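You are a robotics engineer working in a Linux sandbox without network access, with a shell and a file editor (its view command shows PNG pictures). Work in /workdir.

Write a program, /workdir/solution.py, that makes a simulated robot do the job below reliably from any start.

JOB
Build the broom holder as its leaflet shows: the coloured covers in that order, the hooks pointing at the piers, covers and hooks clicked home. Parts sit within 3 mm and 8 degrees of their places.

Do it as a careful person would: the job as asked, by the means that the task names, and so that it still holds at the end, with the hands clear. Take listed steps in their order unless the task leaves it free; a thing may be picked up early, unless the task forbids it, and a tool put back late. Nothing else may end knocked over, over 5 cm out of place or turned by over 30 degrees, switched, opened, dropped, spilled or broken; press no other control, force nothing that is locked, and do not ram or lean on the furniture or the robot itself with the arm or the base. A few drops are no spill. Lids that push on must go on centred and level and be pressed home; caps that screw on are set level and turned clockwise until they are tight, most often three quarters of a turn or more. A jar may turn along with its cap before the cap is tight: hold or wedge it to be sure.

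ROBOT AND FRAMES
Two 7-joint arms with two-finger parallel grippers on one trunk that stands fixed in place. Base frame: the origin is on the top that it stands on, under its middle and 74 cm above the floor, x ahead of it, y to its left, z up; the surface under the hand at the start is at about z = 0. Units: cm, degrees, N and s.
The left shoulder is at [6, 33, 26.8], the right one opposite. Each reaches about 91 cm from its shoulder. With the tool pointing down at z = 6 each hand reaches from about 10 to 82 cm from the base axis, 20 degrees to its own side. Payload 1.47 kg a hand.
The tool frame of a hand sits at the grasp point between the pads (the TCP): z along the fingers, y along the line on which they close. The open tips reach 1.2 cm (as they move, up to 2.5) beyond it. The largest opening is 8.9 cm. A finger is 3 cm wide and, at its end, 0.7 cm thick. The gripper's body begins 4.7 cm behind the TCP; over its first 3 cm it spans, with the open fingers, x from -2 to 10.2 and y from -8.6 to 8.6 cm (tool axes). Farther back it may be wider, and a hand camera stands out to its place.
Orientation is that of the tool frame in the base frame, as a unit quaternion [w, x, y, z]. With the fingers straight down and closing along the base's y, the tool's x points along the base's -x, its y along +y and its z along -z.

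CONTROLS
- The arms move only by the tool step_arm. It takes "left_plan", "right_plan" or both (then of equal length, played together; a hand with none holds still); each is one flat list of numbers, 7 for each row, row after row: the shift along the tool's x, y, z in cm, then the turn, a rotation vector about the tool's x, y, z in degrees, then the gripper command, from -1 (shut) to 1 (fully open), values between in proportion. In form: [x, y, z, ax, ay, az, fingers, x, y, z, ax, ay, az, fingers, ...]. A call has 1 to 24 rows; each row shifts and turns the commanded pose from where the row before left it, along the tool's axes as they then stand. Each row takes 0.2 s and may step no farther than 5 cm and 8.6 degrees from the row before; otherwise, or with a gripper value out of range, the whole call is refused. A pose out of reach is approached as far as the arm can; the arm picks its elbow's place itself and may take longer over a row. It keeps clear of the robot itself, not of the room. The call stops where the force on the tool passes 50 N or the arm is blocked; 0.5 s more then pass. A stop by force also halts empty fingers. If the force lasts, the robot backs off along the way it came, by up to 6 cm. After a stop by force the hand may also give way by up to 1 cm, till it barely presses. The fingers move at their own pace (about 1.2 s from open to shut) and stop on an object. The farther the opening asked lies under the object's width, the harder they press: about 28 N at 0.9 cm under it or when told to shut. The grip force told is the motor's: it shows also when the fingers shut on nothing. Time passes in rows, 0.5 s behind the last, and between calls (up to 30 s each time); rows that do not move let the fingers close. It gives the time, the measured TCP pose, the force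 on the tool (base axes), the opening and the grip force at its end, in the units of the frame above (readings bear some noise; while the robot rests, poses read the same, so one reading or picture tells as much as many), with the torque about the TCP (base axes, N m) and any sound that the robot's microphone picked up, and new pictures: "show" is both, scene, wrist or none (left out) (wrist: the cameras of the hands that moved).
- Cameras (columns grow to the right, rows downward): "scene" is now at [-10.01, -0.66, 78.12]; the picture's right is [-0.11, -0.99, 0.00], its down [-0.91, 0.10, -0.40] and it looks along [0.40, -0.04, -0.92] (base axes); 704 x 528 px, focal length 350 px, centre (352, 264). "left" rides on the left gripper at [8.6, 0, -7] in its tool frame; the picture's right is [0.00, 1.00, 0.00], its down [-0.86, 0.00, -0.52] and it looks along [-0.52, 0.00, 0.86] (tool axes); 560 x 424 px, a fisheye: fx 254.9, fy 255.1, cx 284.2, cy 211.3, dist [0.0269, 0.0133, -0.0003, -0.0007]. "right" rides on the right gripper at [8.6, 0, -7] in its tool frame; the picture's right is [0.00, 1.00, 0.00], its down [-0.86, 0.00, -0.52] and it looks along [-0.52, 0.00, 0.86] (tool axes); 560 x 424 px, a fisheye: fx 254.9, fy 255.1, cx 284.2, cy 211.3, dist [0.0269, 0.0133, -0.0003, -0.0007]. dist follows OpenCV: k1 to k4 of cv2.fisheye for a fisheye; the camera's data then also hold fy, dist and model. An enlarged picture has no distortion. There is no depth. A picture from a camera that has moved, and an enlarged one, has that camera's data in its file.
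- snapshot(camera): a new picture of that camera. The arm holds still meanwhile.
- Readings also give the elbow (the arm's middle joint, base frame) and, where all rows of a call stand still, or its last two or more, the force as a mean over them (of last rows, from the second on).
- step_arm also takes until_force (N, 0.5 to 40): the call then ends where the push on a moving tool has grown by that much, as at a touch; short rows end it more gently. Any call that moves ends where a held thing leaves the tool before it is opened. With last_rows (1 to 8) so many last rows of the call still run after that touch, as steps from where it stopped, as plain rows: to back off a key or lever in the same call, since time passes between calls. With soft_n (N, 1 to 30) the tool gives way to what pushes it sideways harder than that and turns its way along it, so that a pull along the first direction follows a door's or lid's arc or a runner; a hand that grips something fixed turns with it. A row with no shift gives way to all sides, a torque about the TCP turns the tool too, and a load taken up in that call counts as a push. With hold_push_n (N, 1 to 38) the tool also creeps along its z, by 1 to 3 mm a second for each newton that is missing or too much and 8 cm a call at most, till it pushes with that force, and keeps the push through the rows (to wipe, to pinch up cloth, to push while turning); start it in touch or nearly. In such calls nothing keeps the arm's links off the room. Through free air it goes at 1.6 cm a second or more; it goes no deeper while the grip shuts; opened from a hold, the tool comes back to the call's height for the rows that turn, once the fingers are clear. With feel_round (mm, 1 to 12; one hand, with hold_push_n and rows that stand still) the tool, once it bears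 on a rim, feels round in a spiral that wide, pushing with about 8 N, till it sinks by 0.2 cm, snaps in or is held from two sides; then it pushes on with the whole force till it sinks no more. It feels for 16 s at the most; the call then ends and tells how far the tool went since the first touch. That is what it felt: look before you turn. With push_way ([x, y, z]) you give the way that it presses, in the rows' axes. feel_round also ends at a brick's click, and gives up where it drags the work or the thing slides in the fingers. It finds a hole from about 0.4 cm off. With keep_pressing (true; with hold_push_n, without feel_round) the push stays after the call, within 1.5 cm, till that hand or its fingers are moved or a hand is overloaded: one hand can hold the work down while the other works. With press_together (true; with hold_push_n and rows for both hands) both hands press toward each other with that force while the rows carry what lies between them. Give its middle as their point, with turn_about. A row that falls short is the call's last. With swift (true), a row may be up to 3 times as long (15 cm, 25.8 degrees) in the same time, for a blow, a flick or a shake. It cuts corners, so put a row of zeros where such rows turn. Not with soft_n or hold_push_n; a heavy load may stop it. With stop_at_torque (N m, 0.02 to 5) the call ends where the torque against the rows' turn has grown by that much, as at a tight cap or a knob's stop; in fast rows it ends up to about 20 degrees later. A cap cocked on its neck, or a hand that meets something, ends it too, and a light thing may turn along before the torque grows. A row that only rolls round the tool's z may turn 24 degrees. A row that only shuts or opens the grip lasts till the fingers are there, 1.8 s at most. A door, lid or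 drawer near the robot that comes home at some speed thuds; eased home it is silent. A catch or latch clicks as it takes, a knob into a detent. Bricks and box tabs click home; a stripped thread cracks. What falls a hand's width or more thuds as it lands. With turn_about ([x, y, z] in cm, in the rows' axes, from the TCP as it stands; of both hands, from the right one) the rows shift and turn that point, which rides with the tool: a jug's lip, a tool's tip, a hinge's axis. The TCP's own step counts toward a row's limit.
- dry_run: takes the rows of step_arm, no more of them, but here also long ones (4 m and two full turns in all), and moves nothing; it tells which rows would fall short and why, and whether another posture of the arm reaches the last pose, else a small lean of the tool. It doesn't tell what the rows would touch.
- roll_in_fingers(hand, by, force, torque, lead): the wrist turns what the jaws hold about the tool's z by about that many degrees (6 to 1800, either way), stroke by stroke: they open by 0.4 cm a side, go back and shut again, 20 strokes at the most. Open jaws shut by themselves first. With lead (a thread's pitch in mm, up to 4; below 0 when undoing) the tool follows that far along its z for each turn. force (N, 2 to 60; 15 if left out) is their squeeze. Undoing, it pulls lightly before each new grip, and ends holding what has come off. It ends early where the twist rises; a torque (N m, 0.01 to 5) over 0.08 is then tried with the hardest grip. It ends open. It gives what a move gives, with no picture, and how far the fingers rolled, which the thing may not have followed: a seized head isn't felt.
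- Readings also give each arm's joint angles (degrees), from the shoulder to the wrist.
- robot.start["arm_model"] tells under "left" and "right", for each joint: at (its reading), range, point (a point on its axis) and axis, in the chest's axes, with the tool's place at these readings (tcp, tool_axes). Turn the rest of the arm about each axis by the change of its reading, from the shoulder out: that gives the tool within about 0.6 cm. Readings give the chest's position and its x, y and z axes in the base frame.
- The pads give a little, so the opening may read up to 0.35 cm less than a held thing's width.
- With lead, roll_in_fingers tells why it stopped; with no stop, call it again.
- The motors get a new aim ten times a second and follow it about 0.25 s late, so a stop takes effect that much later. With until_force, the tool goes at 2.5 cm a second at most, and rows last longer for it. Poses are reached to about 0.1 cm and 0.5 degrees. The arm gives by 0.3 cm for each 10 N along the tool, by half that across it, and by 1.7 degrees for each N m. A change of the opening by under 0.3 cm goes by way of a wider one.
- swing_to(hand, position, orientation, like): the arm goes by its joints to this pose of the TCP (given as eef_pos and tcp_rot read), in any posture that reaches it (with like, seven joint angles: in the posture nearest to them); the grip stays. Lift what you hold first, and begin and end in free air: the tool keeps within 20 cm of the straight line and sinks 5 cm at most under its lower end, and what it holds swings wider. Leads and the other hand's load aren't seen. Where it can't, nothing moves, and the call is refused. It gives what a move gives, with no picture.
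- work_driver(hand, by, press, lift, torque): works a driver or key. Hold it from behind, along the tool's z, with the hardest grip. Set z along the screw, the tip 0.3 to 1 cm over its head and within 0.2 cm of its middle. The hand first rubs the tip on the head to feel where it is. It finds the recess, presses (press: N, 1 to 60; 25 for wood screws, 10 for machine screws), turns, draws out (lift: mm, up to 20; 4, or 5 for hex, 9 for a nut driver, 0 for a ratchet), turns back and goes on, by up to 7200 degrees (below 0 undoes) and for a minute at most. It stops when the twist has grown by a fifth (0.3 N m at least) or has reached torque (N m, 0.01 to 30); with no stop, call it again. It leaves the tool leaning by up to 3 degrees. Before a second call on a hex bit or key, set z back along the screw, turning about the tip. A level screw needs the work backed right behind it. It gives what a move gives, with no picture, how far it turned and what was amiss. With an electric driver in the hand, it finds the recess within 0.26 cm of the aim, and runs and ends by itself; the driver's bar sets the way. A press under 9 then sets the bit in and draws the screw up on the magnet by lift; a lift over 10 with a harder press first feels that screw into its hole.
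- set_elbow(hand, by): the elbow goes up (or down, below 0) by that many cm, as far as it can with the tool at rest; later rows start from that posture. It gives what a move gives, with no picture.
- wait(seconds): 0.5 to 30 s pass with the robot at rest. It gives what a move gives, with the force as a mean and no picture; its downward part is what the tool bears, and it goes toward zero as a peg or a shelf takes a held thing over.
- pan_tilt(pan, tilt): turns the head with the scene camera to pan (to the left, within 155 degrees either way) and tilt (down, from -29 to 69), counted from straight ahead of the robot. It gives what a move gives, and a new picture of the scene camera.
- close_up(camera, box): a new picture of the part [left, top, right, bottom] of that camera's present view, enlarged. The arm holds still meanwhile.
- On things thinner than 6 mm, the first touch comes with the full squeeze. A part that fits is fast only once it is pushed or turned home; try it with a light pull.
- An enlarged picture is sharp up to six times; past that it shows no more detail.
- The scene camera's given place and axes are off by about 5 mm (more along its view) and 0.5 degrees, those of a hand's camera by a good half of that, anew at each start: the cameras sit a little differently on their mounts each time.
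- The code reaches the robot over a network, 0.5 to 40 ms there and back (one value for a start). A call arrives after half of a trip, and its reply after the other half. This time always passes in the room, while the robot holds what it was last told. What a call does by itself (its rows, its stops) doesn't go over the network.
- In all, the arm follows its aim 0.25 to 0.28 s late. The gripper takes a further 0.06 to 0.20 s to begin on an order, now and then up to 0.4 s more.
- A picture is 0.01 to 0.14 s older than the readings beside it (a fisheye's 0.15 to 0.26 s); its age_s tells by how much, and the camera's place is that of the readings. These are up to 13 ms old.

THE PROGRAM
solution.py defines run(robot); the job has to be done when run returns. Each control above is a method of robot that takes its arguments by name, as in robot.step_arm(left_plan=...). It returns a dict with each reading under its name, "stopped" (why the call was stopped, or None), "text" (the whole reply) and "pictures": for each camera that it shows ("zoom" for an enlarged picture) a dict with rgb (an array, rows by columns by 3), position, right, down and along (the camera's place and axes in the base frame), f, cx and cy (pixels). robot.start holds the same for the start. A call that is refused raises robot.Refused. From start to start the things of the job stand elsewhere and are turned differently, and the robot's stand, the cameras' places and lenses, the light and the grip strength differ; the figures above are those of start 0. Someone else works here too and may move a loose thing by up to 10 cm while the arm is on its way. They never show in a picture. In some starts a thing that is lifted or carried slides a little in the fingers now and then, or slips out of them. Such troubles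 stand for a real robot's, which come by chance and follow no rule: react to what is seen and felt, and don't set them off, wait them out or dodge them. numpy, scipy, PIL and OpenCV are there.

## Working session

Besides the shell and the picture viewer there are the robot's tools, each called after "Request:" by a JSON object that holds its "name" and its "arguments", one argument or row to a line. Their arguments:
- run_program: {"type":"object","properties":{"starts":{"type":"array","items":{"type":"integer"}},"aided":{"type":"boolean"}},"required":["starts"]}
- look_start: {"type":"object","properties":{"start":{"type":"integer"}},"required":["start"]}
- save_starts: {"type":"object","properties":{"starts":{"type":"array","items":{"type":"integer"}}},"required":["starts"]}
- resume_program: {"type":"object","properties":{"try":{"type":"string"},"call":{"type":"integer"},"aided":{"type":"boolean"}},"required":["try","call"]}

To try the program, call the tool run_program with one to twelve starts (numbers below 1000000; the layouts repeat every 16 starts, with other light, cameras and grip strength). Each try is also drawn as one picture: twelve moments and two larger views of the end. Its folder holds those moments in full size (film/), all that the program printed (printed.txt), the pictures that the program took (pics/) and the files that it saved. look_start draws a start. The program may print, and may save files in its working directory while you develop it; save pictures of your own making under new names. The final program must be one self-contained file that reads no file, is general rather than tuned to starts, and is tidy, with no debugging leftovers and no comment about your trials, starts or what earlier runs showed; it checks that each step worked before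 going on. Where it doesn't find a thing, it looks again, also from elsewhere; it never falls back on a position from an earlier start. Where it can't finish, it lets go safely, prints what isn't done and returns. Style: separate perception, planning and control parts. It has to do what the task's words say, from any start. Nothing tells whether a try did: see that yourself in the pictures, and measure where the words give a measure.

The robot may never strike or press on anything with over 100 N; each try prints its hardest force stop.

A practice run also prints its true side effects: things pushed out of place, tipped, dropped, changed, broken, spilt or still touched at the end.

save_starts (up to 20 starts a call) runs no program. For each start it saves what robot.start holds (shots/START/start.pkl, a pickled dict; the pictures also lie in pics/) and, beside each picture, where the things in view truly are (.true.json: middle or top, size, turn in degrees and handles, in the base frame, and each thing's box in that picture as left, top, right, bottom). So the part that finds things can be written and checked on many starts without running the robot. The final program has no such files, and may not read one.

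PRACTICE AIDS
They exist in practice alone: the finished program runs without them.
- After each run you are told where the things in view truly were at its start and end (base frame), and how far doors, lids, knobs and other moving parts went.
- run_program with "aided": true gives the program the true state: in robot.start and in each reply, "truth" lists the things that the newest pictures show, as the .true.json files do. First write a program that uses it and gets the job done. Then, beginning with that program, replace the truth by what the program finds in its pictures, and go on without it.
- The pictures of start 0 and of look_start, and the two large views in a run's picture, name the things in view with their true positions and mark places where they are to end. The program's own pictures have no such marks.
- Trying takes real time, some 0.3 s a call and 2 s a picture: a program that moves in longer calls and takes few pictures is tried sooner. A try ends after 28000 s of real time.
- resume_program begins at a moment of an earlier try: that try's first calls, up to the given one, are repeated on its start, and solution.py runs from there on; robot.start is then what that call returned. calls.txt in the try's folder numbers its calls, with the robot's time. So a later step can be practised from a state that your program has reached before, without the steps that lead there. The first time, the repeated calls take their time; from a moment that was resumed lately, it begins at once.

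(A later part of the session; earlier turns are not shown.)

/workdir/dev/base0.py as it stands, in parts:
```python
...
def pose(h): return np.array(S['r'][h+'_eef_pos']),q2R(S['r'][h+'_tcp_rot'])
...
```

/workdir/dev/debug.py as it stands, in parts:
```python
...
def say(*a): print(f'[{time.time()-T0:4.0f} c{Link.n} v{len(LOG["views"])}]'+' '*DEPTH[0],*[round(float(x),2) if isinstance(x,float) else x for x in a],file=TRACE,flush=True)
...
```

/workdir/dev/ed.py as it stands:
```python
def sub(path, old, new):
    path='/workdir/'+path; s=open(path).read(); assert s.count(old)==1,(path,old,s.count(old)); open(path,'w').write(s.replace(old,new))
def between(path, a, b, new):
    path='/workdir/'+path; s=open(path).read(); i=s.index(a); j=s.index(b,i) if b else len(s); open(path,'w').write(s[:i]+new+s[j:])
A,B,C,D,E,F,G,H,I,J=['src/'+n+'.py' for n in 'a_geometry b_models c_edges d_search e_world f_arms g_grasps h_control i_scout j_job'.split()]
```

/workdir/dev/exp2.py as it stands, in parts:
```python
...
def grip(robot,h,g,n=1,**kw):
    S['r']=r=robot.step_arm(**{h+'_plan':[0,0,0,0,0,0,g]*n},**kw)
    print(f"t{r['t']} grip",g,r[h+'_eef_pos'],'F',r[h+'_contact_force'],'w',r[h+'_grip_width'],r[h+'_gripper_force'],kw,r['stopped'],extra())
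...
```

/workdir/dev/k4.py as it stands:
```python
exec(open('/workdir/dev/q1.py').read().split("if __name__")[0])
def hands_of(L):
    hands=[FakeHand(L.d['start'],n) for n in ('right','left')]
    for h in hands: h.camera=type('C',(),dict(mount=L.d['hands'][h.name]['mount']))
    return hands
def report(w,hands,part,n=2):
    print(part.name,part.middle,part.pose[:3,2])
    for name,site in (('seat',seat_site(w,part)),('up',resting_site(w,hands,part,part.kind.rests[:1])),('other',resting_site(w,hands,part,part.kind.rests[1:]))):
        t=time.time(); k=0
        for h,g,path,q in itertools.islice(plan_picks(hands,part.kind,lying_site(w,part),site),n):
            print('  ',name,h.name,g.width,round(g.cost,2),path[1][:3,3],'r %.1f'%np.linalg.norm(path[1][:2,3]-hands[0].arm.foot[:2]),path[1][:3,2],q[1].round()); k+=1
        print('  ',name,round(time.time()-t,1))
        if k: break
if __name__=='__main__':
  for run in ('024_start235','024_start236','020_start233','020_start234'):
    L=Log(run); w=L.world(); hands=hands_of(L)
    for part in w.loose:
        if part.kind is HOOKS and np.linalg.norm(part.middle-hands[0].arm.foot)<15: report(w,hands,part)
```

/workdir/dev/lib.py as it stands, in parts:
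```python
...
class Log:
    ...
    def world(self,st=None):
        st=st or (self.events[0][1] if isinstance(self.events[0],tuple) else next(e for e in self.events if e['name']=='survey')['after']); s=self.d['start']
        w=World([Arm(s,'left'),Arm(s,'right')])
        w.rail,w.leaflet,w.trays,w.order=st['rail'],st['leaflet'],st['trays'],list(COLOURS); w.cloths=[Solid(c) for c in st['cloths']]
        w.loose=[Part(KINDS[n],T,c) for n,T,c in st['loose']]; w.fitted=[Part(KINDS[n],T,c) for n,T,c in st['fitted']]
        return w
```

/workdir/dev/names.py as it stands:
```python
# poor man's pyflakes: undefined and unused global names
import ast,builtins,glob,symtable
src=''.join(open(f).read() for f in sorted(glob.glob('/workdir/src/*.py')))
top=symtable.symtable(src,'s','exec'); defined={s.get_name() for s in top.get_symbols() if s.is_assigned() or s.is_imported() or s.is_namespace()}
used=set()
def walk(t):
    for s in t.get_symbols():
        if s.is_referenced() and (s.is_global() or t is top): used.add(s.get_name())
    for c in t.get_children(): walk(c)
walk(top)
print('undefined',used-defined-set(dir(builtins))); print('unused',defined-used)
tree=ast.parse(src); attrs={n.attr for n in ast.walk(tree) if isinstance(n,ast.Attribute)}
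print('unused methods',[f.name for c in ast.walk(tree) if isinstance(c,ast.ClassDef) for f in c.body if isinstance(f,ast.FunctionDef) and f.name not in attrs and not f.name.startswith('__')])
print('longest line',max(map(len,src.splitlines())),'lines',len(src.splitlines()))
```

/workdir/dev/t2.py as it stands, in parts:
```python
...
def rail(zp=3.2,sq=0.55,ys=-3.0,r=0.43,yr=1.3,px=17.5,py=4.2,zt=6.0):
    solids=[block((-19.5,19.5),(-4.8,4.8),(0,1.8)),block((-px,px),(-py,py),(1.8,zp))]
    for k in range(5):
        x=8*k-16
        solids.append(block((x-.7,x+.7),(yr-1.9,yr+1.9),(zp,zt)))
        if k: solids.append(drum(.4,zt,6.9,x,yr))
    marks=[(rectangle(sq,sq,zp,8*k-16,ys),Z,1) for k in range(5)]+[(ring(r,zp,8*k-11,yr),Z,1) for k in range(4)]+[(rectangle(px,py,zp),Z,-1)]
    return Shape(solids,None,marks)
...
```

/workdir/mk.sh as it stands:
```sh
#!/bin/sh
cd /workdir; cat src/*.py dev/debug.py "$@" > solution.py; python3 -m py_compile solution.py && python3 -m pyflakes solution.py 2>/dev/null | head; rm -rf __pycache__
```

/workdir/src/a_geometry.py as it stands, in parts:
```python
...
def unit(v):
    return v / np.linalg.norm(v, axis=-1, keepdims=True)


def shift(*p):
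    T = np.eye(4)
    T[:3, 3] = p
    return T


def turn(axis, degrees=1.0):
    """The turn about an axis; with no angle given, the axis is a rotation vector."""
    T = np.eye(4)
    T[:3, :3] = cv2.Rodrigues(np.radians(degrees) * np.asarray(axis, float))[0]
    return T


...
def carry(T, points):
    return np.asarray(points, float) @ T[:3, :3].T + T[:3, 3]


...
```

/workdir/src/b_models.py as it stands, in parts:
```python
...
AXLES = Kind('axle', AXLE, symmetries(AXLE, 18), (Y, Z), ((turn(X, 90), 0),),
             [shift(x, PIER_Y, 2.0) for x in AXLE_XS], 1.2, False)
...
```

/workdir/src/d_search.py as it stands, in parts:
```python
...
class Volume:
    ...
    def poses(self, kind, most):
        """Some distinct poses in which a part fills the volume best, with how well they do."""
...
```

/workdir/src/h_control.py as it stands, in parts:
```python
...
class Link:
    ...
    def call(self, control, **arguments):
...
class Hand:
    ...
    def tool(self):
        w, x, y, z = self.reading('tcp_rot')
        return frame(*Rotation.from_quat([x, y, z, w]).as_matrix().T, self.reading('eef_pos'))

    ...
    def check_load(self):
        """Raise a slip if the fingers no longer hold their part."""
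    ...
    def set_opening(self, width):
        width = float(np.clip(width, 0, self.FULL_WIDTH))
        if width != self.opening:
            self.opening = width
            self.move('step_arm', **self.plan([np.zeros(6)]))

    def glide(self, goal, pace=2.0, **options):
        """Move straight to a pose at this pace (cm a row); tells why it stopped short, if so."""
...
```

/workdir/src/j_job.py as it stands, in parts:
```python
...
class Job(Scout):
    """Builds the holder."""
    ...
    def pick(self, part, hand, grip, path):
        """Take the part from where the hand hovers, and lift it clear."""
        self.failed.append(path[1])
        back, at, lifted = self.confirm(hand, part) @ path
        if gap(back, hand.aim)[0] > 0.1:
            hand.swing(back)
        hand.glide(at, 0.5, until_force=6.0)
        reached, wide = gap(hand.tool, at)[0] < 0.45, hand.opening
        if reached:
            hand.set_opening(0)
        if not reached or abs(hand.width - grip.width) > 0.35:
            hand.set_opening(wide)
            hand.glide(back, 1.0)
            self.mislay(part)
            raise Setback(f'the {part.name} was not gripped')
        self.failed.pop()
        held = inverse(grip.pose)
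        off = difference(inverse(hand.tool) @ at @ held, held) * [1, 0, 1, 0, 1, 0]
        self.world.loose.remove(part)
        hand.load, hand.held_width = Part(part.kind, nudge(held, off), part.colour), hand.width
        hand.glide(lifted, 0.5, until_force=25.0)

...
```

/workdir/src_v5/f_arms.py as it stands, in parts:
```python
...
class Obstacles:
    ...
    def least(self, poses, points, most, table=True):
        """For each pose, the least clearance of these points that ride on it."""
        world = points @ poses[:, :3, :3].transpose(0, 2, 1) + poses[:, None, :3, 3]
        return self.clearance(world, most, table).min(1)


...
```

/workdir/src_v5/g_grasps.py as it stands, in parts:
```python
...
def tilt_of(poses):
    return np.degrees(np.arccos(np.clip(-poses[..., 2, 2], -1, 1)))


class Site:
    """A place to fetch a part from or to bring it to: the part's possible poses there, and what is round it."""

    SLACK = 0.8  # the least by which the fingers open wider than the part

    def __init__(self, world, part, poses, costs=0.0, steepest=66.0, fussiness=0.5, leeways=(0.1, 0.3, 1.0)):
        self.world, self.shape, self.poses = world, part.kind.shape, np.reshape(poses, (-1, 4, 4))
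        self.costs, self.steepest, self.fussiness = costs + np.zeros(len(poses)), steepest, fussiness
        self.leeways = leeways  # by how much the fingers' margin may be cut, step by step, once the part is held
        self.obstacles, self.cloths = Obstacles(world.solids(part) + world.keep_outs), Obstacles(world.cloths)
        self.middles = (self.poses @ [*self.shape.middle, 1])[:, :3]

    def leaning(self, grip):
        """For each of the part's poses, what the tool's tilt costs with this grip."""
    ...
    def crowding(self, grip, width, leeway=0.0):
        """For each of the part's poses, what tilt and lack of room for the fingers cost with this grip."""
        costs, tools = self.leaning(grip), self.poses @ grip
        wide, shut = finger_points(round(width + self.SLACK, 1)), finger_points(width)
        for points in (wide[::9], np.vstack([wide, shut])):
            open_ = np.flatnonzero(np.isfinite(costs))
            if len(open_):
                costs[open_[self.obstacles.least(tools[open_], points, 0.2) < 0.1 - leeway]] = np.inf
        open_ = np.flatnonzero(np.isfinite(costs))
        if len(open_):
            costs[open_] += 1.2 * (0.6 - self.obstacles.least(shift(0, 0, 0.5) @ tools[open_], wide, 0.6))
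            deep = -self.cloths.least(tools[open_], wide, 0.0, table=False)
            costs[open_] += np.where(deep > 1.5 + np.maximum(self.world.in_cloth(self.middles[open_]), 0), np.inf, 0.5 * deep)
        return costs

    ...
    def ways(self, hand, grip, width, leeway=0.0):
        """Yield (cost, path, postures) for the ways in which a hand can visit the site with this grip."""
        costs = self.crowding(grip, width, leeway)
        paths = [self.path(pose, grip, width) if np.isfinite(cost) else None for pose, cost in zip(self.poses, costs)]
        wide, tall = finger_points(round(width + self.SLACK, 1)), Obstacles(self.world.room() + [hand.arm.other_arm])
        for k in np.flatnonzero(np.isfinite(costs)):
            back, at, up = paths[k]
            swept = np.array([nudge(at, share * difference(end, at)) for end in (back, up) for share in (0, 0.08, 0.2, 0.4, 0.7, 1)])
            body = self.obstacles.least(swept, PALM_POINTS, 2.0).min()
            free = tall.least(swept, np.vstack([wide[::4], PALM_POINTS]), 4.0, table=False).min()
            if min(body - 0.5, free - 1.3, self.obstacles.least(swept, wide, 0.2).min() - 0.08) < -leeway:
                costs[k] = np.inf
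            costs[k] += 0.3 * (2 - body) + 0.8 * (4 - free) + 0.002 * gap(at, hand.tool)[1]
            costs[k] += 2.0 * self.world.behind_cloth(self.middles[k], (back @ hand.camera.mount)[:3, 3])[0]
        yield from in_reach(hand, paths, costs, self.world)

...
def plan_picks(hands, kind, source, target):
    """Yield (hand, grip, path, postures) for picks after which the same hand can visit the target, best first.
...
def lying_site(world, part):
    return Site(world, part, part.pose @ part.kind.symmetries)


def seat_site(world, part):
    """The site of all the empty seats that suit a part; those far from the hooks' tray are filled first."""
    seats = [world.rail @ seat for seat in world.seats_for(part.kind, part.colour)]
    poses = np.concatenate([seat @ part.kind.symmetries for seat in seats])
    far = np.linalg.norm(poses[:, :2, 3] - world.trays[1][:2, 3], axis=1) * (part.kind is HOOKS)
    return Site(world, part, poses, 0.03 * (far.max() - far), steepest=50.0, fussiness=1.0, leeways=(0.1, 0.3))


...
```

```bash
cd /workdir; d=$(ls -d runs/*035_start249 | tail -1); grep -v "touch step_arm\|REFUSED\|confirm#" $d/trace.txt | cut -c1-220 | sed -n 1,110p
```

```text
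[   2 c2 v0] survey#0 
[ 173 c82 v24]  inspect#1 [ 25.   -28.5    2.19] black -> hook@[ 26.  -28.2   2.2][0.02] best 0.71
[ 199 c95 v28]  inspect#2 [ 32.   -39.75   2.3 ] black -> hook@[ 31.9 -39.9   2.3][1.0] best 0.67
[ 226 c107 v32]  inspect#3 [ 20.5  -20.     2.33] black -> hook@[ 20.5 -20.    2.7][1.0] best 0.65
[ 250 c120 v36]  inspect#4 [ 15.   -26.25   1.55] black -> hook@[ 15.7 -26.8   0.8][0.26] best 0.73
[ 272 c132 v40]  inspect#5 [ 24.5 -39.5   2.4] black -> hook@[ 24.6 -39.8   2.3][1.0] best 0.67
[ 272 c132 v40] survey#0 -> rail [33.86  6.35  0.  ] -81.3 ['red', 'yellow', 'green', 'blue'] {'axle': 4, 'roller': 4, 'cover': 4, 'hook': 5}
[ 272 c132 v40] fetch#6 axle
[ 280 c136 v40]  approach#7 axle@[23.3 46.9  2.8]  -> left grip(w0.8 c0.53) at[23.54 47.1   5.08] tilt15
[ 280 c136 v40]  pick#8 axle@[23.3 46.9  2.8] left grip(w0.8 c0.53) at[23.54 47.1   5.08] tilt15
[ 289 c142 v41] INJECT drop axle [24.16 44.19 14.48]
[ 293 c145 v41] look_for#10 axle@[23.3 43.5  2.2]
[ 310 c157 v45]  inspect#11 [23.26 43.46  2.2 ] steel -> [] best 0.47
[ 310 c157 v45] survey#12 
[ 406 c209 v61]  inspect#13 [33.75 49.    1.94] steel -> axle@[33.9 48.9  0.8][-0.01] best 0.76
[ 406 c209 v61] survey#12 -> rail [33.84  6.39 -0.  ] -81.2 ['red', 'yellow', 'green', 'blue'] {'axle': 4, 'roller': 4, 'cover': 4, 'hook': 5}
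[ 406 c209 v61] fetch#14 axle
[ 412 c213 v61]  approach#15 axle@[23.3 42.6  2.8]  -> left grip(w0.8 c0.52) at[23.86 42.33  5.13] tilt30
[ 412 c213 v61]  pick#16 axle@[23.3 42.6  2.8] left grip(w0.8 c0.52) at[23.86 42.33  5.13] tilt30
[ 421 c218 v62] insert#18 left
[ 424 c220 v62]  bring#19 left  -> T[33.54 17.48  2.  ]
[ 427 c222 v63]  sight_load#20 left -> d[ 0.    0.01  0.    0.23  0.01 -0.  ] share 0.57/0.57 n1 w0.8 tilt30 TRUE [-0.03 -0.01  0.04] [0.8, 0.8, 4.9]
[ 428 c223 v64]  sight_rail#21 left -> d[0.03 0.01 0.05] share 0.63
[ 432 c225 v64]  push#22 left T[33.64 16.96  6.65] False -> 0.00
[ 436 c229 v65]  sits_home#23  axle@[-11.    1.4   4.4] -> True d[ 0.   -0.01 -0.03  0.42 -0.01 -0.02] share 0.87
[ 436 c229 v65] fetch#24 axle
[ 438 c231 v65]  approach#25 axle@[23.2 38.1  2.8]  -> left grip(w0.8 c0.52) at[23.64 37.74  5.13] tilt30
[ 438 c231 v65]  pick#26 axle@[23.2 38.1  2.8] left grip(w0.8 c0.52) at[23.64 37.74  5.13] tilt30
[ 447 c236 v66] insert#28 left
[ 448 c238 v66]  bring#29 left  -> T[34.79  9.58  2.  ]
[ 450 c240 v67]  sight_load#30 left -> d[-0.    0.01 -0.    0.1   0.   -0.  ] share 0.69/0.69 n1 w0.8 tilt30 TRUE [-0.    0.01  0.01] [0.8, 0.8, 4.9]
[ 451 c241 v68]  sight_rail#31 left -> d[-0.02 -0.03 -0.1 ] share 0.73
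[ 454 c243 v68]  push#32 left T[34.87  8.91  6.8 ] False -> 0.01
[ 458 c247 v69]  sits_home#33  axle@[-3.   1.4  4.4] -> True d[ 0.   -0.   -0.04  0.03  0.    0.01] share 0.88
[ 458 c247 v69] fetch#34 axle
[ 460 c249 v69]  approach#35 axle@[23.1 33.7  2.8]  -> left grip(w0.8 c0.52) at[23.57 33.3   5.13] tilt30
[ 460 c249 v69]  pick#36 axle@[23.1 33.7  2.8] left grip(w0.8 c0.52) at[23.57 33.3   5.13] tilt30
[ 470 c255 v70] INJECT drop axle [28.57 20.11 14.62]
[ 472 c258 v70] look_for#38 axle@[28.9 19.9  5. ]
[ 490 c270 v74]  inspect#39 [28.85 19.9   5.  ] steel -> [] best 0.41
[ 490 c270 v74] survey#40 
[ 587 c321 v90]  inspect#41 [33.75 48.75  2.01] steel -> axle@[34.  48.8  0.8][0.02] best 0.68
[ 614 c338 v94]  inspect#42 [  3.  -25.5   2. ] steel -> [] best 0.34
[ 635 c350 v98]  inspect#43 [  1.5  -50.75   2.1 ] steel -> [] best 0.04
[ 659 c363 v102]  inspect#44 [  4.25 -43.75   2.54] steel -> [] best 0.37
[ 680 c376 v106]  inspect#45 [23.17 35.88  2.5 ] steel -> [] best 0.52
[ 698 c389 v110]  inspect#46 [23.32 44.68  2.5 ] steel -> [] best 0.52
[ 716 c402 v114]  inspect#47 [31.1  24.13  4.5 ] steel -> [] best 0.62
[ 736 c414 v118]  inspect#48 [32.01 18.2   4.5 ] steel -> [] best 0.35
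[ 756 c426 v122]  inspect#49 [32.93 12.27  4.5 ] steel -> [] best 0.63
[ 776 c438 v126]  inspect#50 [33.84  6.34  4.5 ] steel -> [] best 0.56
[ 797 c450 v130]  inspect#51 [34.76  0.41  4.5 ] steel -> [] best 0.49
[ 817 c462 v134]  inspect#52 [35.67 -5.52  4.5 ] steel -> [] best 0.43
[ 837 c474 v138]  inspect#53 [ 36.59 -11.45   4.5 ] steel -> axle@[ 38.1 -10.5   3.6][-0.01] best 0.68
[ 837 c474 v138] survey#40 -> rail [33.84  6.34 -0.  ] -81.2 ['red', 'yellow', 'green', 'blue'] {'axle': 2, 'roller': 4, 'cover': 4, 'hook': 5}
[ 837 c474 v138] fetch#54 axle
[ 837 c474 v138]  approach#55 axle@[ 38.1 -10.5   3.6]  -> 
[ 838 c474 v138]  approach#56 axle@[34.  48.8  0.8]  -> 
[ 853 c477 v138]  approach#57 axle@[ 38.1 -10.5   3.6]  -> left grip(w4.9 c1.77) at[ 38.17 -10.61   5.65] tilt12
[ 853 c477 v138]  pick#58 axle@[ 38.1 -10.5   3.6] left grip(w4.9 c1.77) at[ 38.17 -10.61   5.65] tilt12
[ 861 c484 v139]   pick#58 SETBACK the axle was not gripped [0.61]
[ 861 c484 v139]  fetch#54 SETBACK the axle was not gripped [0.61]
[ 861 c484 v139] look_for#60 axle@[ 38.1 -10.2   3.6]
[ 879 c496 v143]  inspect#61 [ 38.07 -10.21   3.6 ] steel -> [] best 0.67
[ 879 c496 v143] survey#62 
[ 963 c549 v159]  inspect#63 [19.5  30.75  2.  ] steel -> axle@[18.8 29.2  0.3][0.01] best 0.71
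[ 963 c549 v159] survey#62 -> rail [33.93  6.36 -0.  ] -81.0 ['red', 'yellow', 'green', 'blue'] {'axle': 2, 'roller': 4, 'cover': 4, 'hook': 5}
[ 963 c549 v159] fetch#64 axle
[ 963 c549 v159]  approach#65 axle@[34.  48.8  0.8]  -> 
[ 964 c549 v159]  approach#66 axle@[18.8 29.2  0.3]  -> 
[ 965 c549 v159]  approach#67 axle@[34.  48.8  0.8]  -> 
[ 975 c552 v159]  approach#68 axle@[18.8 29.2  0.3]  -> left grip(w4.9 c2.60) at[19.07 29.55  2.8 ] tilt46
[ 975 c552 v159]  pick#69 axle@[18.8 29.2  0.3] left grip(w4.9 c2.60) at[19.07 29.55  2.8 ] tilt46
[ 986 c559 v160]  put_down#71 left 
[ 997 c562 v160]   bring#72 left  -> T[21.62 -5.73  0.4 ]
[ 999 c564 v161]   sight_load#73 left -> d[-0.02 -0.02 -0.72 -0.19 -0.01  0.46] share 0.86/0.86 n1 w4.9 tilt30 TRUE [-0.1  -0.16  0.73] [0.8, 0.8, 4.9]
[1007 c566 v161]   bring#74 left  -> T[21.62 -5.73  0.4 ]
[1009 c568 v162]   sight_load#75 left -> d[-0.   -0.    0.02 -0.   -0.01  0.22] share 0.90/0.90 n1 w4.9 tilt30 TRUE [-0.08 -0.19  0.66] [0.8, 0.8, 4.9]
[1016 c572 v162] look_for#76 axle@[19.5 -4.5  0.4]
[1038 c585 v166]  inspect#77 [19.5 -4.5  0.4] steel -> axle@[19.3 -5.   0.4][0.0] best 0.85
[1038 c585 v166] fetch#78 axle
[1038 c585 v166]  approach#79 axle@[34.  48.8  0.8]  -> 
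[1039 c585 v166]  approach#80 axle@[19.3 -5.   0.4]  -> 
[1040 c585 v166]  approach#81 axle@[34.  48.8  0.8]  -> 
[1054 c587 v166]  approach#82 axle@[19.3 -5.   0.4]  -> left grip(w4.9 c1.88) at[19.21 -5.17  2.56] tilt4
[1054 c587 v166]  pick#83 axle@[19.3 -5.   0.4] left grip(w4.9 c1.88) at[19.21 -5.17  2.56] tilt4
[1065 c593 v167]  put_down#85 left 
[1072 c595 v167]   bring#86 left  -> T[21.62 -5.72  0.4 ]
[1074 c597 v168]   sight_load#87 left -> d[ 0.01  0.01  0.08 -0.01 -0.1  -0.03] share 0.85/0.85 n1 w4.9 tilt0 TRUE [ 0.12  0.1  -0.09] [0.8, 0.8, 4.9]
[1079 c601 v168] look_for#88 axle@[19.5 -4.5  0.4]
[1101 c614 v172]  inspect#89 [19.5 -4.5  0.4] steel -> axle@[19.4 -4.2  0.3][0.0] best 0.73
[1101 c614 v172] fetch#90 axle
[1102 c614 v172]  approach#91 axle@[34.  48.8  0.8]  -> 
[1102 c614 v172]  approach#92 axle@[19.4 -4.2  0.3]  -> 
[1103 c614 v172]  approach#93 axle@[34.  48.8  0.8]  -> 
[1117 c616 v172]  approach#94 axle@[19.4 -4.2  0.3]  -> left grip(w4.9 c2.06) at[19.8  -3.48  2.47] tilt3
[1117 c616 v172]  pick#95 axle@[19.4 -4.2  0.3] left grip(w4.9 c2.06) at[19.8  -3.48  2.47] tilt3
[1127 c622 v173]  put_down#97 left 
[1136 c624 v173]   bring#98 left  -> T[21.62 -5.72  0.4 ]
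[1138 c626 v174]   sight_load#99 left -> d[ 0.    0.    0.03  0.    0.02 -0.05] share 0.90/0.90 n1 w4.9 tilt15 TRUE [-0.05 -0.08  0.03] [0.8, 0.8, 4.9]
[1144 c630 v174] look_for#100 axle@[19.5 -4.5  0.4]
[1167 c643 v178]  inspect#101 [19.5 -4.5  0.4] steel -> axle@[19.3 -4.9  0.3][-0.02] best 0.72
[1167 c643 v178] fetch#102 axle
[1167 c643 v178]  approach#103 axle@[34.  48.8  0.8]  -> 
[1168 c643 v178]  approach#104 axle@[19.3 -4.9  0.3]  -> 
[1168 c643 v178]  approach#105 axle@[34.  48.8  0.8]  -> 
[1180 c645 v178]  approach#106 axle@[19.3 -4.9  0.3]  -> left grip(w4.9 c1.88) at[19.33 -4.9   2.49] tilt1
[1180 c645 v178]  pick#107 axle@[19.3 -4.9  0.3] left grip(w4.9 c1.88) at[19.33 -4.9   2.49] tilt1
[1191 c650 v179]  put_down#109 left 
[1200 c652 v179]   bring#110 left  -> T[21.62 -5.73  0.4 ]
```

```bash
cd /workdir; cat src/h_control.py; cat dev/debug.py; cat dev/q1.py | head -30
```

```text
# --------------------------------------------------------------------------
# Control: the two hands
# --------------------------------------------------------------------------

class Setback(Exception):
    """A step did not work out; the robot is at rest and may try again."""


class NoWay(Setback):
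    """No way was found to where a hand had to go."""


class Slip(Setback):
    """A part left the fingers; its pose tells where."""

    def __init__(self, part):
        super().__init__(f'the {part.name} slipped out of the fingers')
        self.part = part


class Link:
    """The connection to the robot: keeps the newest readings and counts the clicks heard."""

    def __init__(self, robot):
        self.robot, self.readings = robot, dict(robot.start)
        self.clicks = 0  # the parts that snapped home, less those that popped out again

    def call(self, control, **arguments):
        reply = getattr(self.robot, control)(**arguments)
        self.readings.update(reply)
        for line in reply['text'].lower().splitlines():
            if line.startswith('heard'):
                self.clicks += line.count('snap') - line.count('pop')
        return reply


class Hand:
    """One arm with its gripper and camera."""

    FULL_WIDTH = 8.9

    def __init__(self, link, name):
        self.link, self.name = link, name
        start = link.robot.start
        self.arm = Arm(start, name)
        self.side = np.sign(self.arm.foot[1])
        picture = start['pictures'].get(name) or link.call('snapshot', camera=name)['pictures'][name]
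        self.camera = HandCamera(picture, self.tool)
        self.aim, self.opening = self.tool, self.FULL_WIDTH
        self.load, self.held_width = None, 0.0  # the part that is held, with its pose in the tool's frame
        self.trail = []  # the poses and postures from which the hand has travelled on
        self.at_rest = True

    def reading(self, what):
        return self.link.readings[f'{self.name}_{what}']

    @property
    def tool(self):
        w, x, y, z = self.reading('tcp_rot')
        return frame(*Rotation.from_quat([x, y, z, w]).as_matrix().T, self.reading('eef_pos'))

    @property
    def posture(self):
        return np.array(self.reading('joint angles'), float)

    @property
    def width(self):
        return round(float(np.clip(self.reading('grip_width'), 0, self.FULL_WIDTH)), 1)

    def riders(self):
        """Points on everything that moves with the tool."""
        held = [solid.corners for solid in self.load.solids] if self.load else []
        return np.vstack([finger_points(self.width), PALM_POINTS] + held)

    def rest(self):
        if not self.at_rest:
            self.link.call('wait', seconds=0.8)
            self.at_rest = True

    def check_load(self):
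        """Raise a slip if the fingers no longer hold their part."""
        if self.load and self.width < self.held_width - 0.15:
            self.rest()
            self.held_width = self.width
            if self.width < 0.4:
                part, self.load, self.aim = self.load, None, self.tool
                raise Slip(Part(part.kind, self.tool @ part.pose, part.colour))

    def move(self, control, **arguments):
        """Make a call that moves the hand; tells why it was stopped, if so."""
        stopped = self.link.call(control, **arguments)['stopped']
        self.at_rest = False
        self.check_load()
        return stopped

    def plan(self, steps):
        """The argument that gives these steps (shift and turn in tool axes) as rows."""
        command = 2 * self.opening / self.FULL_WIDTH - 1
        return {f'{self.name}_plan': [float(value) for step in steps for value in (*step, command)]}

    def set_opening(self, width):
        width = float(np.clip(width, 0, self.FULL_WIDTH))
        if width != self.opening:
            self.opening = width
            self.move('step_arm', **self.plan([np.zeros(6)]))

    def glide(self, goal, pace=2.0, **options):
        """Move straight to a pose at this pace (cm a row); tells why it stopped short, if so."""
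        start, (distance, angle) = self.aim, gap(goal, self.aim)
        count = int(np.ceil(max(distance / pace, angle / 6, 1)))
        move, steps = difference(goal, start), []
        for k in range(count):
            axes = nudge(start, move * k / count)[:3, :3]
            steps.append(np.concatenate([move[:3] @ axes, move[3:] @ axes]) / count)
        for first in range(0, count, 24):
            stopped = self.move('step_arm', **self.plan(steps[first:first + 24]), **options)
            if stopped:
                share = (self.tool[:3, 3] - start[:3, 3]) @ move[:3] / max(distance, 1e-3) ** 2
                self.aim = nudge(start, move * share)
                return stopped
        self.aim = goal
        return None

    def can_glide(self, goals):
        """Whether the robot itself finds straight moves through these poses in reach."""
        steps = [(difference(b, a).reshape(2, 3) @ a[:3, :3]).ravel() for a, b in zip([self.aim, *goals], goals)]
        return 'fall short' not in self.link.call('dry_run', **self.plan(steps))['text']

    def swing(self, goal, posture=None):
        """Go by the joints, which is the most exact way; tells whether the hand got there."""
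        x, y, z, w = Rotation.from_matrix(goal[:3, :3]).as_quat()
        like = self.posture if posture is None else posture
        try:
            stopped = self.move('swing_to', hand=self.name, position=goal[:3, 3].tolist(),
                                orientation=[float(w), float(x), float(y), float(z)], like=like.tolist())
        except self.link.robot.Refused:
            return False
        arrived = not stopped and gap(self.tool, goal)[0] < 1.0
        self.aim = goal if arrived else self.tool
        return arrived

    def follow(self, legs, goal):
        """Swing through some postures, the last of them to the goal, or else back to the start.

        A leg that is refused is halved, since a hand with a load is only allowed short ones.
        """
        passed = []
        while legs:
            tool, posture = self.tool, self.posture
            arrived = self.swing(self.arm.forward(legs[0][None])[2][0] if legs[1:] else goal, legs[0])
            moved = np.abs(self.posture - posture).max() > 1
            passed += [(tool, posture)] * int(moved)
            if arrived:
                legs = legs[1:]
            elif not moved and np.abs(legs[0] - posture).max() > 15:
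                legs = [(posture + legs[0]) / 2] + legs
            else:
                while passed and self.swing(*passed.pop()):
                    pass
                return False
        self.trail += passed
        return True

    def travel(self, goal, posture, obstacles):
        """Go to a pose in a posture, round the obstacles; tells whether the hand got there."""
        start = self.posture
        for route in itertools.islice(self.arm.routes(start, posture, obstacles, self.riders()), 4):
            if self.follow([leg for a, b in zip([start] + route, route) for leg in self.arm.legs(a, b)], goal):
                return True
            if np.abs(self.posture - start).max() > 8:
                return False
        return False

    def retreat(self, obstacles):
        """Draw the arm in; if it is hemmed in, it first goes back the way it came.  Tells whether it moved."""
        start, hub = self.posture, self.arm.hub(0, 0)
        for _ in range(6):
            if self.travel(self.arm.forward(hub[None])[2][0], hub, obstacles) or not self.trail:
                break
            self.swing(*self.trail.pop())
        return np.abs(self.posture - start).max() > 8

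    def view(self, point=None, radius=None):
        """A whole picture, in which the load is only a screen, or an enlarged one of this radius round a point."""
        self.rest()
        screens = finger_solids(self.width) + PALM[:1]
        if point is None:
            picture = self.link.call('snapshot', camera=self.name)['pictures'][self.name]
            screens += self.load.solids if self.load else []
        else:
            local = carry(inverse(self.tool @ self.camera.mount), point)
            half = np.clip(self.camera.lens.f[0] * np.arctan(radius / np.linalg.norm(local)), 47, 170)
            middle = np.clip(self.camera.lens.project(local), half, self.camera.size - half)
            box = np.concatenate([middle - half, middle + half]).tolist()
            picture = self.link.call('close_up', camera=self.name, box=box)['pictures']['zoom']
        self.check_load()
        return View(picture, self.tool, self.camera, placed(screens, self.tool))


# ---- development wrappers (not part of the final program)
import pickle,time,traceback
np.set_printoptions(precision=2,suppress=True,linewidth=200)
LOG=dict(views=[],events=[]); T0=time.time(); TAG=['']; TRACE=open('trace.txt','w'); DEPTH=[0]; FITS=[]
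def say(*a): print(f'[{time.time()-T0:4.0f} c{Link.n} v{len(LOG["views"])}]'+' '*DEPTH[0],*[round(float(x),2) if isinstance(x,float) else x for x in a],file=TRACE,flush=True)
Link.n=0; LIMIT=[1100,3000]
_call=Link.call
def call(self,control,**kw):
    try: r=_call(self,control,**kw)
    except self.robot.Refused as e:
        say('REFUSED',control,kw.get('hand'),np.round(kw.get('position',0),1),str(e)[:200]); raise
    Link.n+=1; self.last=r
    if Link.n>LIMIT[0] or time.time()-T0>LIMIT[1]: LIMIT[:]=1e9,1e9; raise KeyboardInterrupt('watchdog')
    for l in r['text'].splitlines():
        if l.lower().startswith('heard'): say('   ',l)
    if r.get('stopped'):
        h=kw.get('hand') or ('left' if 'left_plan' in kw else 'right')
        soft='as much as was asked' in r['stopped']
        say('    touch' if soft else '    STOPPED '+r['stopped'][:200],control,kw.get('until_force'),np.array(r[h+'_eef_pos']),'F',r[h+'_contact_force'])
    return r
Link.call=call
_view=Hand.view
def view(self,point=None,radius=None):
    v=_view(self,point,radius); pic=self.link.last['pictures']; pic=pic.get('zoom') or pic[self.name]
    v.index=len(LOG['views']); v.hand=self.name
    LOG['views'].append(dict(pic={k:x for k,x in pic.items() if k!='rgb'},png=cv2.imencode('.png',pic['rgb'])[1],hand=self.name,tool=v.tool,offset=np.zeros(3),width=self.width,point=point,tag=TAG[0],call=Link.n,truth=self.link.last.get('truth')))
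    return v
Hand.view=view
_can=Hand.can_glide
def can(self,goals):
    ok=_can(self,goals)
    if not ok: say('  cannot glide',self.name,goals[0][:3,3],'head %.0f tilt %.0f'%(heading(goals[0][:3,0]),tilt_of(goals[0])),self.link.last['text'][28:130].replace('\n',' '))
    return ok
Hand.can_glide=can
_travel=Hand.travel
def travel(self,goal,*a):
    ok=_travel(self,goal,*a)
    if not ok: say('  no travel',self.name,goal[:3,3])
    return ok
Hand.travel=travel
def state(w):
    return dict(rail=w.rail,leaflet=w.leaflet,trays=list(w.trays or []),cloths=[c.corners for c in w.cloths],loose=[(p.kind.name,p.pose,p.colour) for p in w.loose],fitted=[(p.kind.name,p.pose,p.colour) for p in w.fitted])
def dump(job):
    LOG['hands']={h.name:dict(mount=h.camera.mount,hue=h.camera.table_hue,offset=np.zeros(3)) for h in job.hands}
    LOG['start']={k:v for k,v in job.link.robot.start.items() if k!='pictures'}
    pickle.dump(LOG,open('log.pkl','wb'))
_fit=fit_shape
NAMES={AXLE:'axle',ROLLER:'roller',COVER:'cover',HOOK:'hook',RAIL:'rail'}
def fit_shape(views,shape,T,*a,**k):
    r=_fit(views,shape,T,*a,**k); FITS.append((NAMES.get(shape),[v.index for v in views],T,r[0],float(r[1]))); return r
def show(x):
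    if isinstance(x,Hand): return x.name
    if isinstance(x,Part): return f'{x.name}@{x.middle.round(1)}'
    if isinstance(x,Kind): return x.name
    if isinstance(x,Grip): return f'grip(w{x.width} c{x.cost:.2f})'
    if isinstance(x,np.ndarray):
        if x.shape==(4,4): return f'T{x[:3,3].round(2)}'
        if x.shape==(3,4,4): return f'at{x[1][:3,3].round(2)} tilt{tilt_of(x[1]):.0f}'
        return str(x.round(2))
    if isinstance(x,(tuple,list)): return ' '.join(show(y) for y in x)
    if isinstance(x,(float,np.floating)): return f'{x:.2f}'
    return str(x) if isinstance(x,(str,bool,np.bool_,int)) else ''
def traced(cls,name,enter=False,after=None):
    f=getattr(cls,name)
    def g(self,*a,**k):
        old=TAG[0]; n=len(LOG['events']); TAG[0]=f'{name}{n}'; ev=dict(name=name,tag=TAG[0],before=state(self.world),call=Link.n,load=[(h.load.kind.name,h.load.pose) for h in self.hands if h.load],hands={h.name:(h.posture,h.tool,h.width) for h in self.hands}); LOG['events'].append(ev); m=len(FITS); args=show(a)
        if enter: say(f'{name}#{n}',args); DEPTH[0]+=1
        try:
            r=f(self,*a,**k)
        except Setback as e:
            say(f'{name}#{n} SETBACK',e,[round(x[4],2) for x in FITS[m:][-3:]]); raise
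        finally:
            TAG[0]=old; DEPTH[0]-=enter; ev['fits']=FITS[m:][-60:]; ev['after']=state(self.world)
        if after or not enter: say(f'{name}#{n}','->' if enter else args+' ->',after(self,a,r,FITS[m:],ev) if after else show(r))
        return r
    setattr(cls,name,g)
def lastfit(self,a,r,F,ev): return f'{show(r) if not isinstance(r,np.ndarray) else ""} d{difference(F[-1][3],F[-1][2]).round(2)} share {F[-1][4]:.2f}'
def moved(self,a,r,F,ev): return f'd{difference(r@F[-1][3],F[-1][3])[[0,1,5]].round(2)} share {F[-1][4]:.2f}'
def loaded(self,a,r,F,ev):
    h=a[0]; return f'd{difference(h.tool@h.load.pose,h.tool@ev["load"][0][1]).round(2)} share {F[0][4]:.2f}/{max(f[4] for f in F):.2f} n{len(F)} w{h.width} tilt{tilt_of(h.tool):.0f} '+true_off(self,h)
def true_off(self,h):
    t=self.link.last.get('truth')
    if not t: return ''
    t=t['things'] if isinstance(t,dict) else t
    m=carry(h.tool,h.load.middle); t=[x for x in t if 'centre' in x]
    if not t: return ''
    x=min(t,key=lambda x:np.linalg.norm(x['centre']-m)); return f"TRUE {(x['centre']-m).round(2)} {x.get('size')}"
def stock(self,a,r,F,ev):
    w=self.world; return f'rail {w.rail[:3,3].round(2)} {heading(w.rail[:3,0]):.1f} {w.order} '+str({k.name:sum(p.kind is k for p in w.loose) for k in STEPS})
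def found(self,a,r,F,ev):
    n=len(ev['before']['loose']); return show(self.world.loose[n:])+str([round(float(p.pose[2,2]),2) for p in self.world.loose[n:]])+f' best {max([f[4] for f in F],default=0):.2f}'
traced(Scout,'survey',True,stock); traced(Scout,'inspect',False,found)
for n in ('approach','bring','push'): traced(Job,n)
for n in ('free_up','pick','insert','put_down','get_rid','set_down_here','press','fetch','look_for','check_all'): traced(Job,n,True)
traced(Job,'confirm',False,moved); traced(Scout,'sight_rail',False,moved); traced(Job,'sight_load',False,loaded); traced(Job,'sits_home',False,lastfit)
_init=Job.__init__
def init(self,robot): _init(self,robot); Job.last=self
Job.__init__=init
_run=run
def run(robot):
    try: _run(robot)
    except KeyboardInterrupt: say('WATCHDOG')
    except Exception: say(traceback.format_exc()); raise
    finally:
        job=Job.last; say('END clicks',job.link.clicks,'fitted',len(job.world.fitted),'t',job.link.readings['t']); dump(job)
exec(open('/workdir/dev/lib.py').read())
class FakeHand(Hand):
    def __init__(self,start,name):
        self.name=name; self.arm=Arm(start,name); self.side=np.sign(self.arm.foot[1]); self.load=None
        self.q=np.array([-self.side*20.,-15,0,125,0,70,0]); self.w=8.9
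    posture=property(lambda s:s.q); tool=property(lambda s:s.arm.forward(s.q[None])[2][0]); width=property(lambda s:s.w)
if __name__=='__main__':
  for run,n in (('014_start225',53),('014_start226',63)):
    L=Log(run); e=L.events[n]; w=L.world(e['before']); h=FakeHand(L.d['start'],'left')
    print(h.arm.limits.T)
    v=L.tagged(L.events[n-1]['tag'])[0]; print(v.tool, e['load'])
    h.load=Part(ROLLERS,e['load'][0][1]); h.w=3.3
    for c,p,q in in_reach(h,[[v.tool]],[0.0],w): print(c,q); h.q=q[0]
    site=seat_site(w,h.load)
    for width in (3.1,3.2,3.3,3.4):
        print(width,np.isfinite(site.crowding(inverse(h.load.pose),width)).sum(),[ (round(c,2),q[2].round()) for c,p,q in itertools.islice(site.ways(h,inverse(h.load.pose),width),2)])
```

```bash
cd /workdir; d=$(ls -d runs/*035_start249 | tail -1); grep -v "touch step_arm\|REFUSED\|confirm#" $d/trace.txt | cut -c1-200 | sed -n 110,400p | grep -v "approach#.*-> $" | grep -i "pick#\|slip\|SETBACK\|sight_load\|push#\|STOPPED" | head -60
cat > dev/k5.py <<'E'
exec(open('/workdir/dev/k4.py').read().split("if __name__=='__main__':\n  for run in ('024")[0])
L=Log('035_start249'); hands=hands_of(L)
for n in (78,):
    w=L.world(L.events[n]['before'])
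    for part in [p for p in w.loose if p.kind is AXLES]:
        print(part.middle)
        for steep in (50,66,80,92):
            site=seat_site(w,part); site.steepest=steep; t=time.time()
            for h,g,path,q in itertools.islice(plan_picks(hands,part.kind,lying_site(w,part),site),2):
                way=next(site.ways(h,g.pose,g.width))
                print('  ',steep,h.name,g.width,round(g.cost,2),path[1][:3,3],'tilt %.0f'%tilt_of(path[1]),'seat cost %.1f tilt %.0f'%(way[0],tilt_of(way[1][1])),way[1][1][:3,3],way[1][0][:3,3])
            print(steep,round(time.time()-t,1))
E
timeout 500 python3 dev/k5.py
```

```text
[1203 c654 v180]   sight_load#111 left -> d[ 0.01  0.01  0.03 -0.15 -0.32  0.32] share 0.94/0.94 n1 w4.9 tilt0 TRUE [ 0.   -0.02  0.  ] [0.8, 0.8, 4.9]
[1247 c673 v184]  pick#119 axle@[19.5 -4.6  0.4] left grip(w4.9 c1.88) at[19.46 -4.76  2.56] tilt4
[1270 c682 v186]   sight_load#123 left -> d[ 0.    0.01 -0.02 -0.09 -0.21  0.12] share 0.93/0.93 n1 w4.9 tilt0 TRUE [-0.02  0.01  0.  ] [0.8, 0.8, 4.9]
[1306 c703 v190]  pick#129 axle@[19.5 -4.5  0.4] left grip(w0.8 c4.00) at[21.22 -5.16  3.09] tilt45
[1317 c710 v191]       STOPPED stopped in row 20 (left hand): the held thing left the tool; the commanded pose is now the measured one step_arm 25.0 [21.3  -5.19 12.33] F [-0.2, 0.1, -0.4]
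[1319 c711 v191]   pick#129 SETBACK the axle slipped out of the fingers [0.7]
[1319 c711 v191]  fetch#126 SETBACK the axle slipped out of the fingers [0.7]
[1577 c857 v231]   free_up#147 SETBACK the axle was not where it had been [0.48]
[1577 c857 v231]  fetch#140 SETBACK the axle was not where it had been [0.48]
[1656 c877 v236]   free_up#158 SETBACK the axle lay too tight to be gripped [0.6]
[1656 c877 v236]  fetch#151 SETBACK the axle lay too tight to be gripped [0.6]
[1696 c895 v241]   free_up#169 SETBACK the axle lay too tight to be gripped [0.85]
[1696 c895 v241]  fetch#162 SETBACK the axle lay too tight to be gripped [0.85]
[1723 c910 v245]  pick#178 axle@[31.6 46.4  0.7] left grip(w4.9 c2.96) at[31.31 44.94  2.92] tilt2
[1728 c915 v246]   pick#178 SETBACK the axle was not gripped [0.79]
[1728 c915 v246]  fetch#173 SETBACK the axle was not gripped [0.79]
[1782 c934 v251]   free_up#189 SETBACK the axle was not where it had been [0.42]
[1782 c934 v251]  fetch#182 SETBACK the axle was not where it had been [0.42]
[1810 c954 v255]  pick#195 axle@[19.9 47.3  0.8] left grip(w0.8 c1.85) at[16.7  47.4   3.02] tilt60
[1812 c956 v256]   pick#195 SETBACK the axle was not where it had been [0.43]
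[1812 c956 v256]  fetch#193 SETBACK the axle was not where it had been [0.43]
[1842 c975 v260]  pick#204 axle@[31.6 46.5  0.8] left grip(w4.9 c2.96) at[31.23 44.98  2.93] tilt1
[1848 c980 v261]   pick#204 SETBACK the axle was not gripped [0.86]
[1848 c980 v261]  fetch#199 SETBACK the axle was not gripped [0.86]
[1873 c998 v265]  pick#211 axle@[31.6 46.5  0.8] left grip(w0.8 c3.27) at[29.73 46.6   3.25] tilt60
[1890 c1006 v266]   pick#211 SETBACK the axle slipped out of the fingers [0.74]
[1890 c1006 v266]  fetch#208 SETBACK the axle slipped out of the fingers [0.74]
[1928 c1022 v270]  pick#220 axle@[31.6 44.1  0.9] left grip(w4.9 c2.01) at[31.68 42.92  2.88] tilt0
[1933 c1027 v271]   pick#220 SETBACK the axle was not gripped [0.75]
[1933 c1027 v271]  fetch#215 SETBACK the axle was not gripped [0.75]
[1956 c1042 v275]  pick#227 axle@[31.6 44.1  0.8] left grip(w0.8 c3.09) at[33.74 44.48  3.49] tilt44
[1963 c1047 v276]   pick#227 SETBACK the axle was not gripped [0.7]
[1963 c1047 v276]  fetch#224 SETBACK the axle was not gripped [0.7]
[2021 c1064 v281]   free_up#238 SETBACK the axle was not where it had been [0.4]
[2021 c1064 v281]  fetch#231 SETBACK the axle was not where it had been [0.4]
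[2053 c1083 v285]  pick#245 axle@[19.8 46.3  0.8] left grip(w0.8 c1.85) at[16.65 46.36  2.94] tilt60
[2062 c1089 v286]   pick#245 SETBACK the axle was not gripped [0.52]
[2062 c1089 v286]  fetch#242 SETBACK the axle was not gripped [0.52]
[2097 c1111 v290]  pick#252 axle@[19.7 46.1  0.9] left grip(w0.8 c1.80) at[16.91 46.37  3.22] tilt45
[2099 c1113 v291]   pick#252 SETBACK the axle was not where it had been [0.45]
[2099 c1113 v291]  fetch#249 SETBACK the axle was not where it had been [0.45]
[2143 c1135 v296]   free_up#263 SETBACK the axle lay too tight to be gripped [0.67]
[2143 c1135 v296]  fetch#256 SETBACK the axle lay too tight to be gripped [0.67]
[2183 c1150 v300]  pick#272 axle@[31.8 43.9  0.8] left grip(w4.9 c2.19) at[31.83 43.14  3.17] tilt11
[2190 c1154 v301]   pick#272 SETBACK the axle was not gripped [0.8]
[2190 c1154 v301]  fetch#267 SETBACK the axle was not gripped [0.8]
[2228 c1169 v305]  pick#281 axle@[31.8 43.9  0.9] left grip(w4.9 c2.19) at[31.91 42.61  2.95] tilt2
[2236 c1174 v306]   pick#281 SETBACK the axle was not gripped [0.79]
[2236 c1174 v306]  fetch#276 SETBACK the axle was not gripped [0.79]
[2271 c1188 v310]  pick#290 axle@[31.8 43.9  0.8] left grip(w4.9 c2.20) at[31.84 42.65  2.89] tilt2
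[2279 c1192 v311]   pick#290 SETBACK the axle was not gripped [0.92]
[2279 c1192 v311]  fetch#285 SETBACK the axle was not gripped [0.92]
[2319 c1207 v315]  pick#298 axle@[32.1 46.4  0.9] left grip(w4.9 c2.96) at[32.   48.03  2.92] tilt4
[2331 c1214 v316]   pick#298 SETBACK the axle was not gripped [0.65]
[2331 c1214 v316]  fetch#294 SETBACK the axle was not gripped [0.65]
[2386 c1229 v320]  pick#307 axle@[31.7 44.   0.7] left grip(w4.9 c2.96) at[31.71 43.23  3.16] tilt53
[2395 c1234 v321]   pick#307 SETBACK the axle was not gripped [0.75]
[2395 c1234 v321]  fetch#302 SETBACK the axle was not gripped [0.75]
[2440 c1249 v325]  pick#316 axle@[31.8 44.1  0.8] left grip(w4.9 c2.20) at[31.79 43.32  3.14] tilt11
[2449 c1254 v326]   pick#316 SETBACK the axle was not gripped [0.68]
[33.964 48.847  0.819]
50 1.4
66 1.1
80 1.5
92 1.7
[19.283 -5.041  0.419]
50 0.6
   66 left 0.8 3.99 [20.827 -5.581  3.192] tilt 31 seat cost 4.6 tilt 60 [33.492  2.643  6.059] [23.33   6.542 12.343]
66 1.5
   80 left 0.8 3.99 [20.827 -5.581  3.192] tilt 31 seat cost 4.6 tilt 60 [33.492  2.643  6.059] [23.33   6.542 12.343]
80 1.8
   92 left 0.8 3.99 [20.827 -5.581  3.192] tilt 31 seat cost 4.6 tilt 60 [33.492  2.643  6.059] [23.33   6.542 12.343]
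92 2.0
```

```bash
cd /workdir; cp -r src src_v6; cat > /tmp/e.py <<'E'
exec(open('/workdir/dev/ed.py').read())
sub(G,'''class Site:
    """A place''','''def lies_flat(shape, pose):
    """Whether a part in this pose is so low that the finger tips have to go right down to the floor for it."""
    return np.ptp(carry(pose, shape.corners)[:, 2]) < 1.05


class Site:
    """A place''')
sub(G,'''        self.middles = (self.poses @ [*self.shape.middle, 1])[:, :3]
''','''        self.middles = (self.poses @ [*self.shape.middle, 1])[:, :3]
        self.margin = -0.05 if any(lies_flat(self.shape, pose) for pose in self.poses[:1]) else 0.1
''')
sub(G,"points, 0.2) < 0.1 - leeway]]","points, 0.2) < self.margin - leeway]]")
sub(G,"self.obstacles.least(swept, wide, 0.2).min() - 0.08) < -leeway","self.obstacles.least(swept, wide, 0.2).min() + 0.02 - self.margin) < -leeway")
sub(G,"0.03 * (far.max() - far), steepest=50.0, fussiness=1.0, leeways=(0.1, 0.3))","0.03 * (far.max() - far), 66.0 if part.kind is AXLES else 50.0, 1.0, (0.1, 0.3))")
sub(J,'''        if reached:
            hand.set_opening(0)
''','''        self.unsure |= not reached
        if reached and grip.width < 1.0 and lies_flat(part.kind.shape, part.pose):
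            hand.glide(shift(0, 0, -0.4) @ hand.aim, 0.05, until_force=1.5)
        if reached:
            hand.set_opening(0)
''')
E
python3 /tmp/e.py; python3 dev/names.py; sed -i 's/for steep in (50,66,80,92)/for steep in (50,66,80)/' dev/k5.py; timeout 500 python3 dev/k5.py
cat > dev/exp15.py <<'E'
# fault injection: drop every axle once, stop when all axles are in
LIMIT[:]=[1300,2400]
DONE=Counter()
def let_slip(hand):
    say('INJECT drop',hand.load.name,hand.tool[:3,3])
    for c in (2*(hand.width+1.5)/8.9-1,-1): hand.link.call('step_arm',**{hand.name+'_plan':[0,0,0,0,0,0,c]})
    hand.at_rest=False; hand.check_load()
_pick=Job.pick
def pick(self,part,hand,grip,path):
    racked=part.kind is AXLES and abs(part.pose[2,2])>0.97 and DONE['n']<4
    _pick(self,part,hand,grip,path)
    if racked:
        DONE['n']+=1
        move=shift(*(unit((self.world.rail[:3,3]-hand.aim[:3,3])*[1,1,0])*(12,5,9,2)[DONE['n']-1]))
        hand.glide(move@hand.aim@turn(Y,-15),4.0); let_slip(hand)
Job.pick=pick
_fetch=Job.fetch
def fetch(self,kind):
    if kind is not AXLES: raise KeyboardInterrupt('axles done')
    return _fetch(self,kind)
Job.fetch=fetch
E
./mk.sh dev/exp15.py
```

```text
undefined set()
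unused {'SOCKET_Y', 'PIER_Y', 'run'}
unused methods []
longest line 133 lines 2340
[33.964 48.847  0.819]
   50 left 0.8 5.13 [30.897 49.383  3.344] tilt 47 seat cost 2.0 tilt 45 [34.732 -6.212  7.488] [29.602 -6.123 12.619]
50 1.9
   66 left 0.8 5.13 [30.897 49.383  3.344] tilt 47 seat cost 2.0 tilt 45 [34.732 -6.212  7.488] [29.602 -6.123 12.619]
66 1.7
   80 left 0.8 5.13 [30.897 49.383  3.344] tilt 47 seat cost 2.0 tilt 45 [34.732 -6.212  7.488] [29.602 -6.123 12.619]
80 2.2
[19.283 -5.041  0.419]
   50 right 0.8 2.55 [21.246 -5.848  2.935] tilt 45 seat cost 1.6 tilt 45 [38.649 -4.088  6.555] [41.771  1.11  12.619]
   50 left 0.8 2.55 [21.246 -5.848  2.935] tilt 45 seat cost 1.8 tilt 45 [38.649 -4.088  6.555] [41.771  1.11  12.619]
50 1.3
   66 right 0.8 2.55 [21.246 -5.848  2.935] tilt 45 seat cost 1.6 tilt 45 [38.649 -4.088  6.555] [41.771  1.11  12.619]
   66 left 0.8 2.55 [21.246 -5.848  2.935] tilt 45 seat cost 1.8 tilt 45 [38.649 -4.088  6.555] [41.771  1.11  12.619]
66 1.7
   80 right 0.8 2.55 [21.246 -5.848  2.935] tilt 45 seat cost 1.6 tilt 45 [38.649 -4.088  6.555] [41.771  1.11  12.619]
   80 left 0.8 2.55 [21.246 -5.848  2.935] tilt 45 seat cost 1.8 tilt 45 [38.649 -4.088  6.555] [41.771  1.11  12.619]
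80 1.9
```

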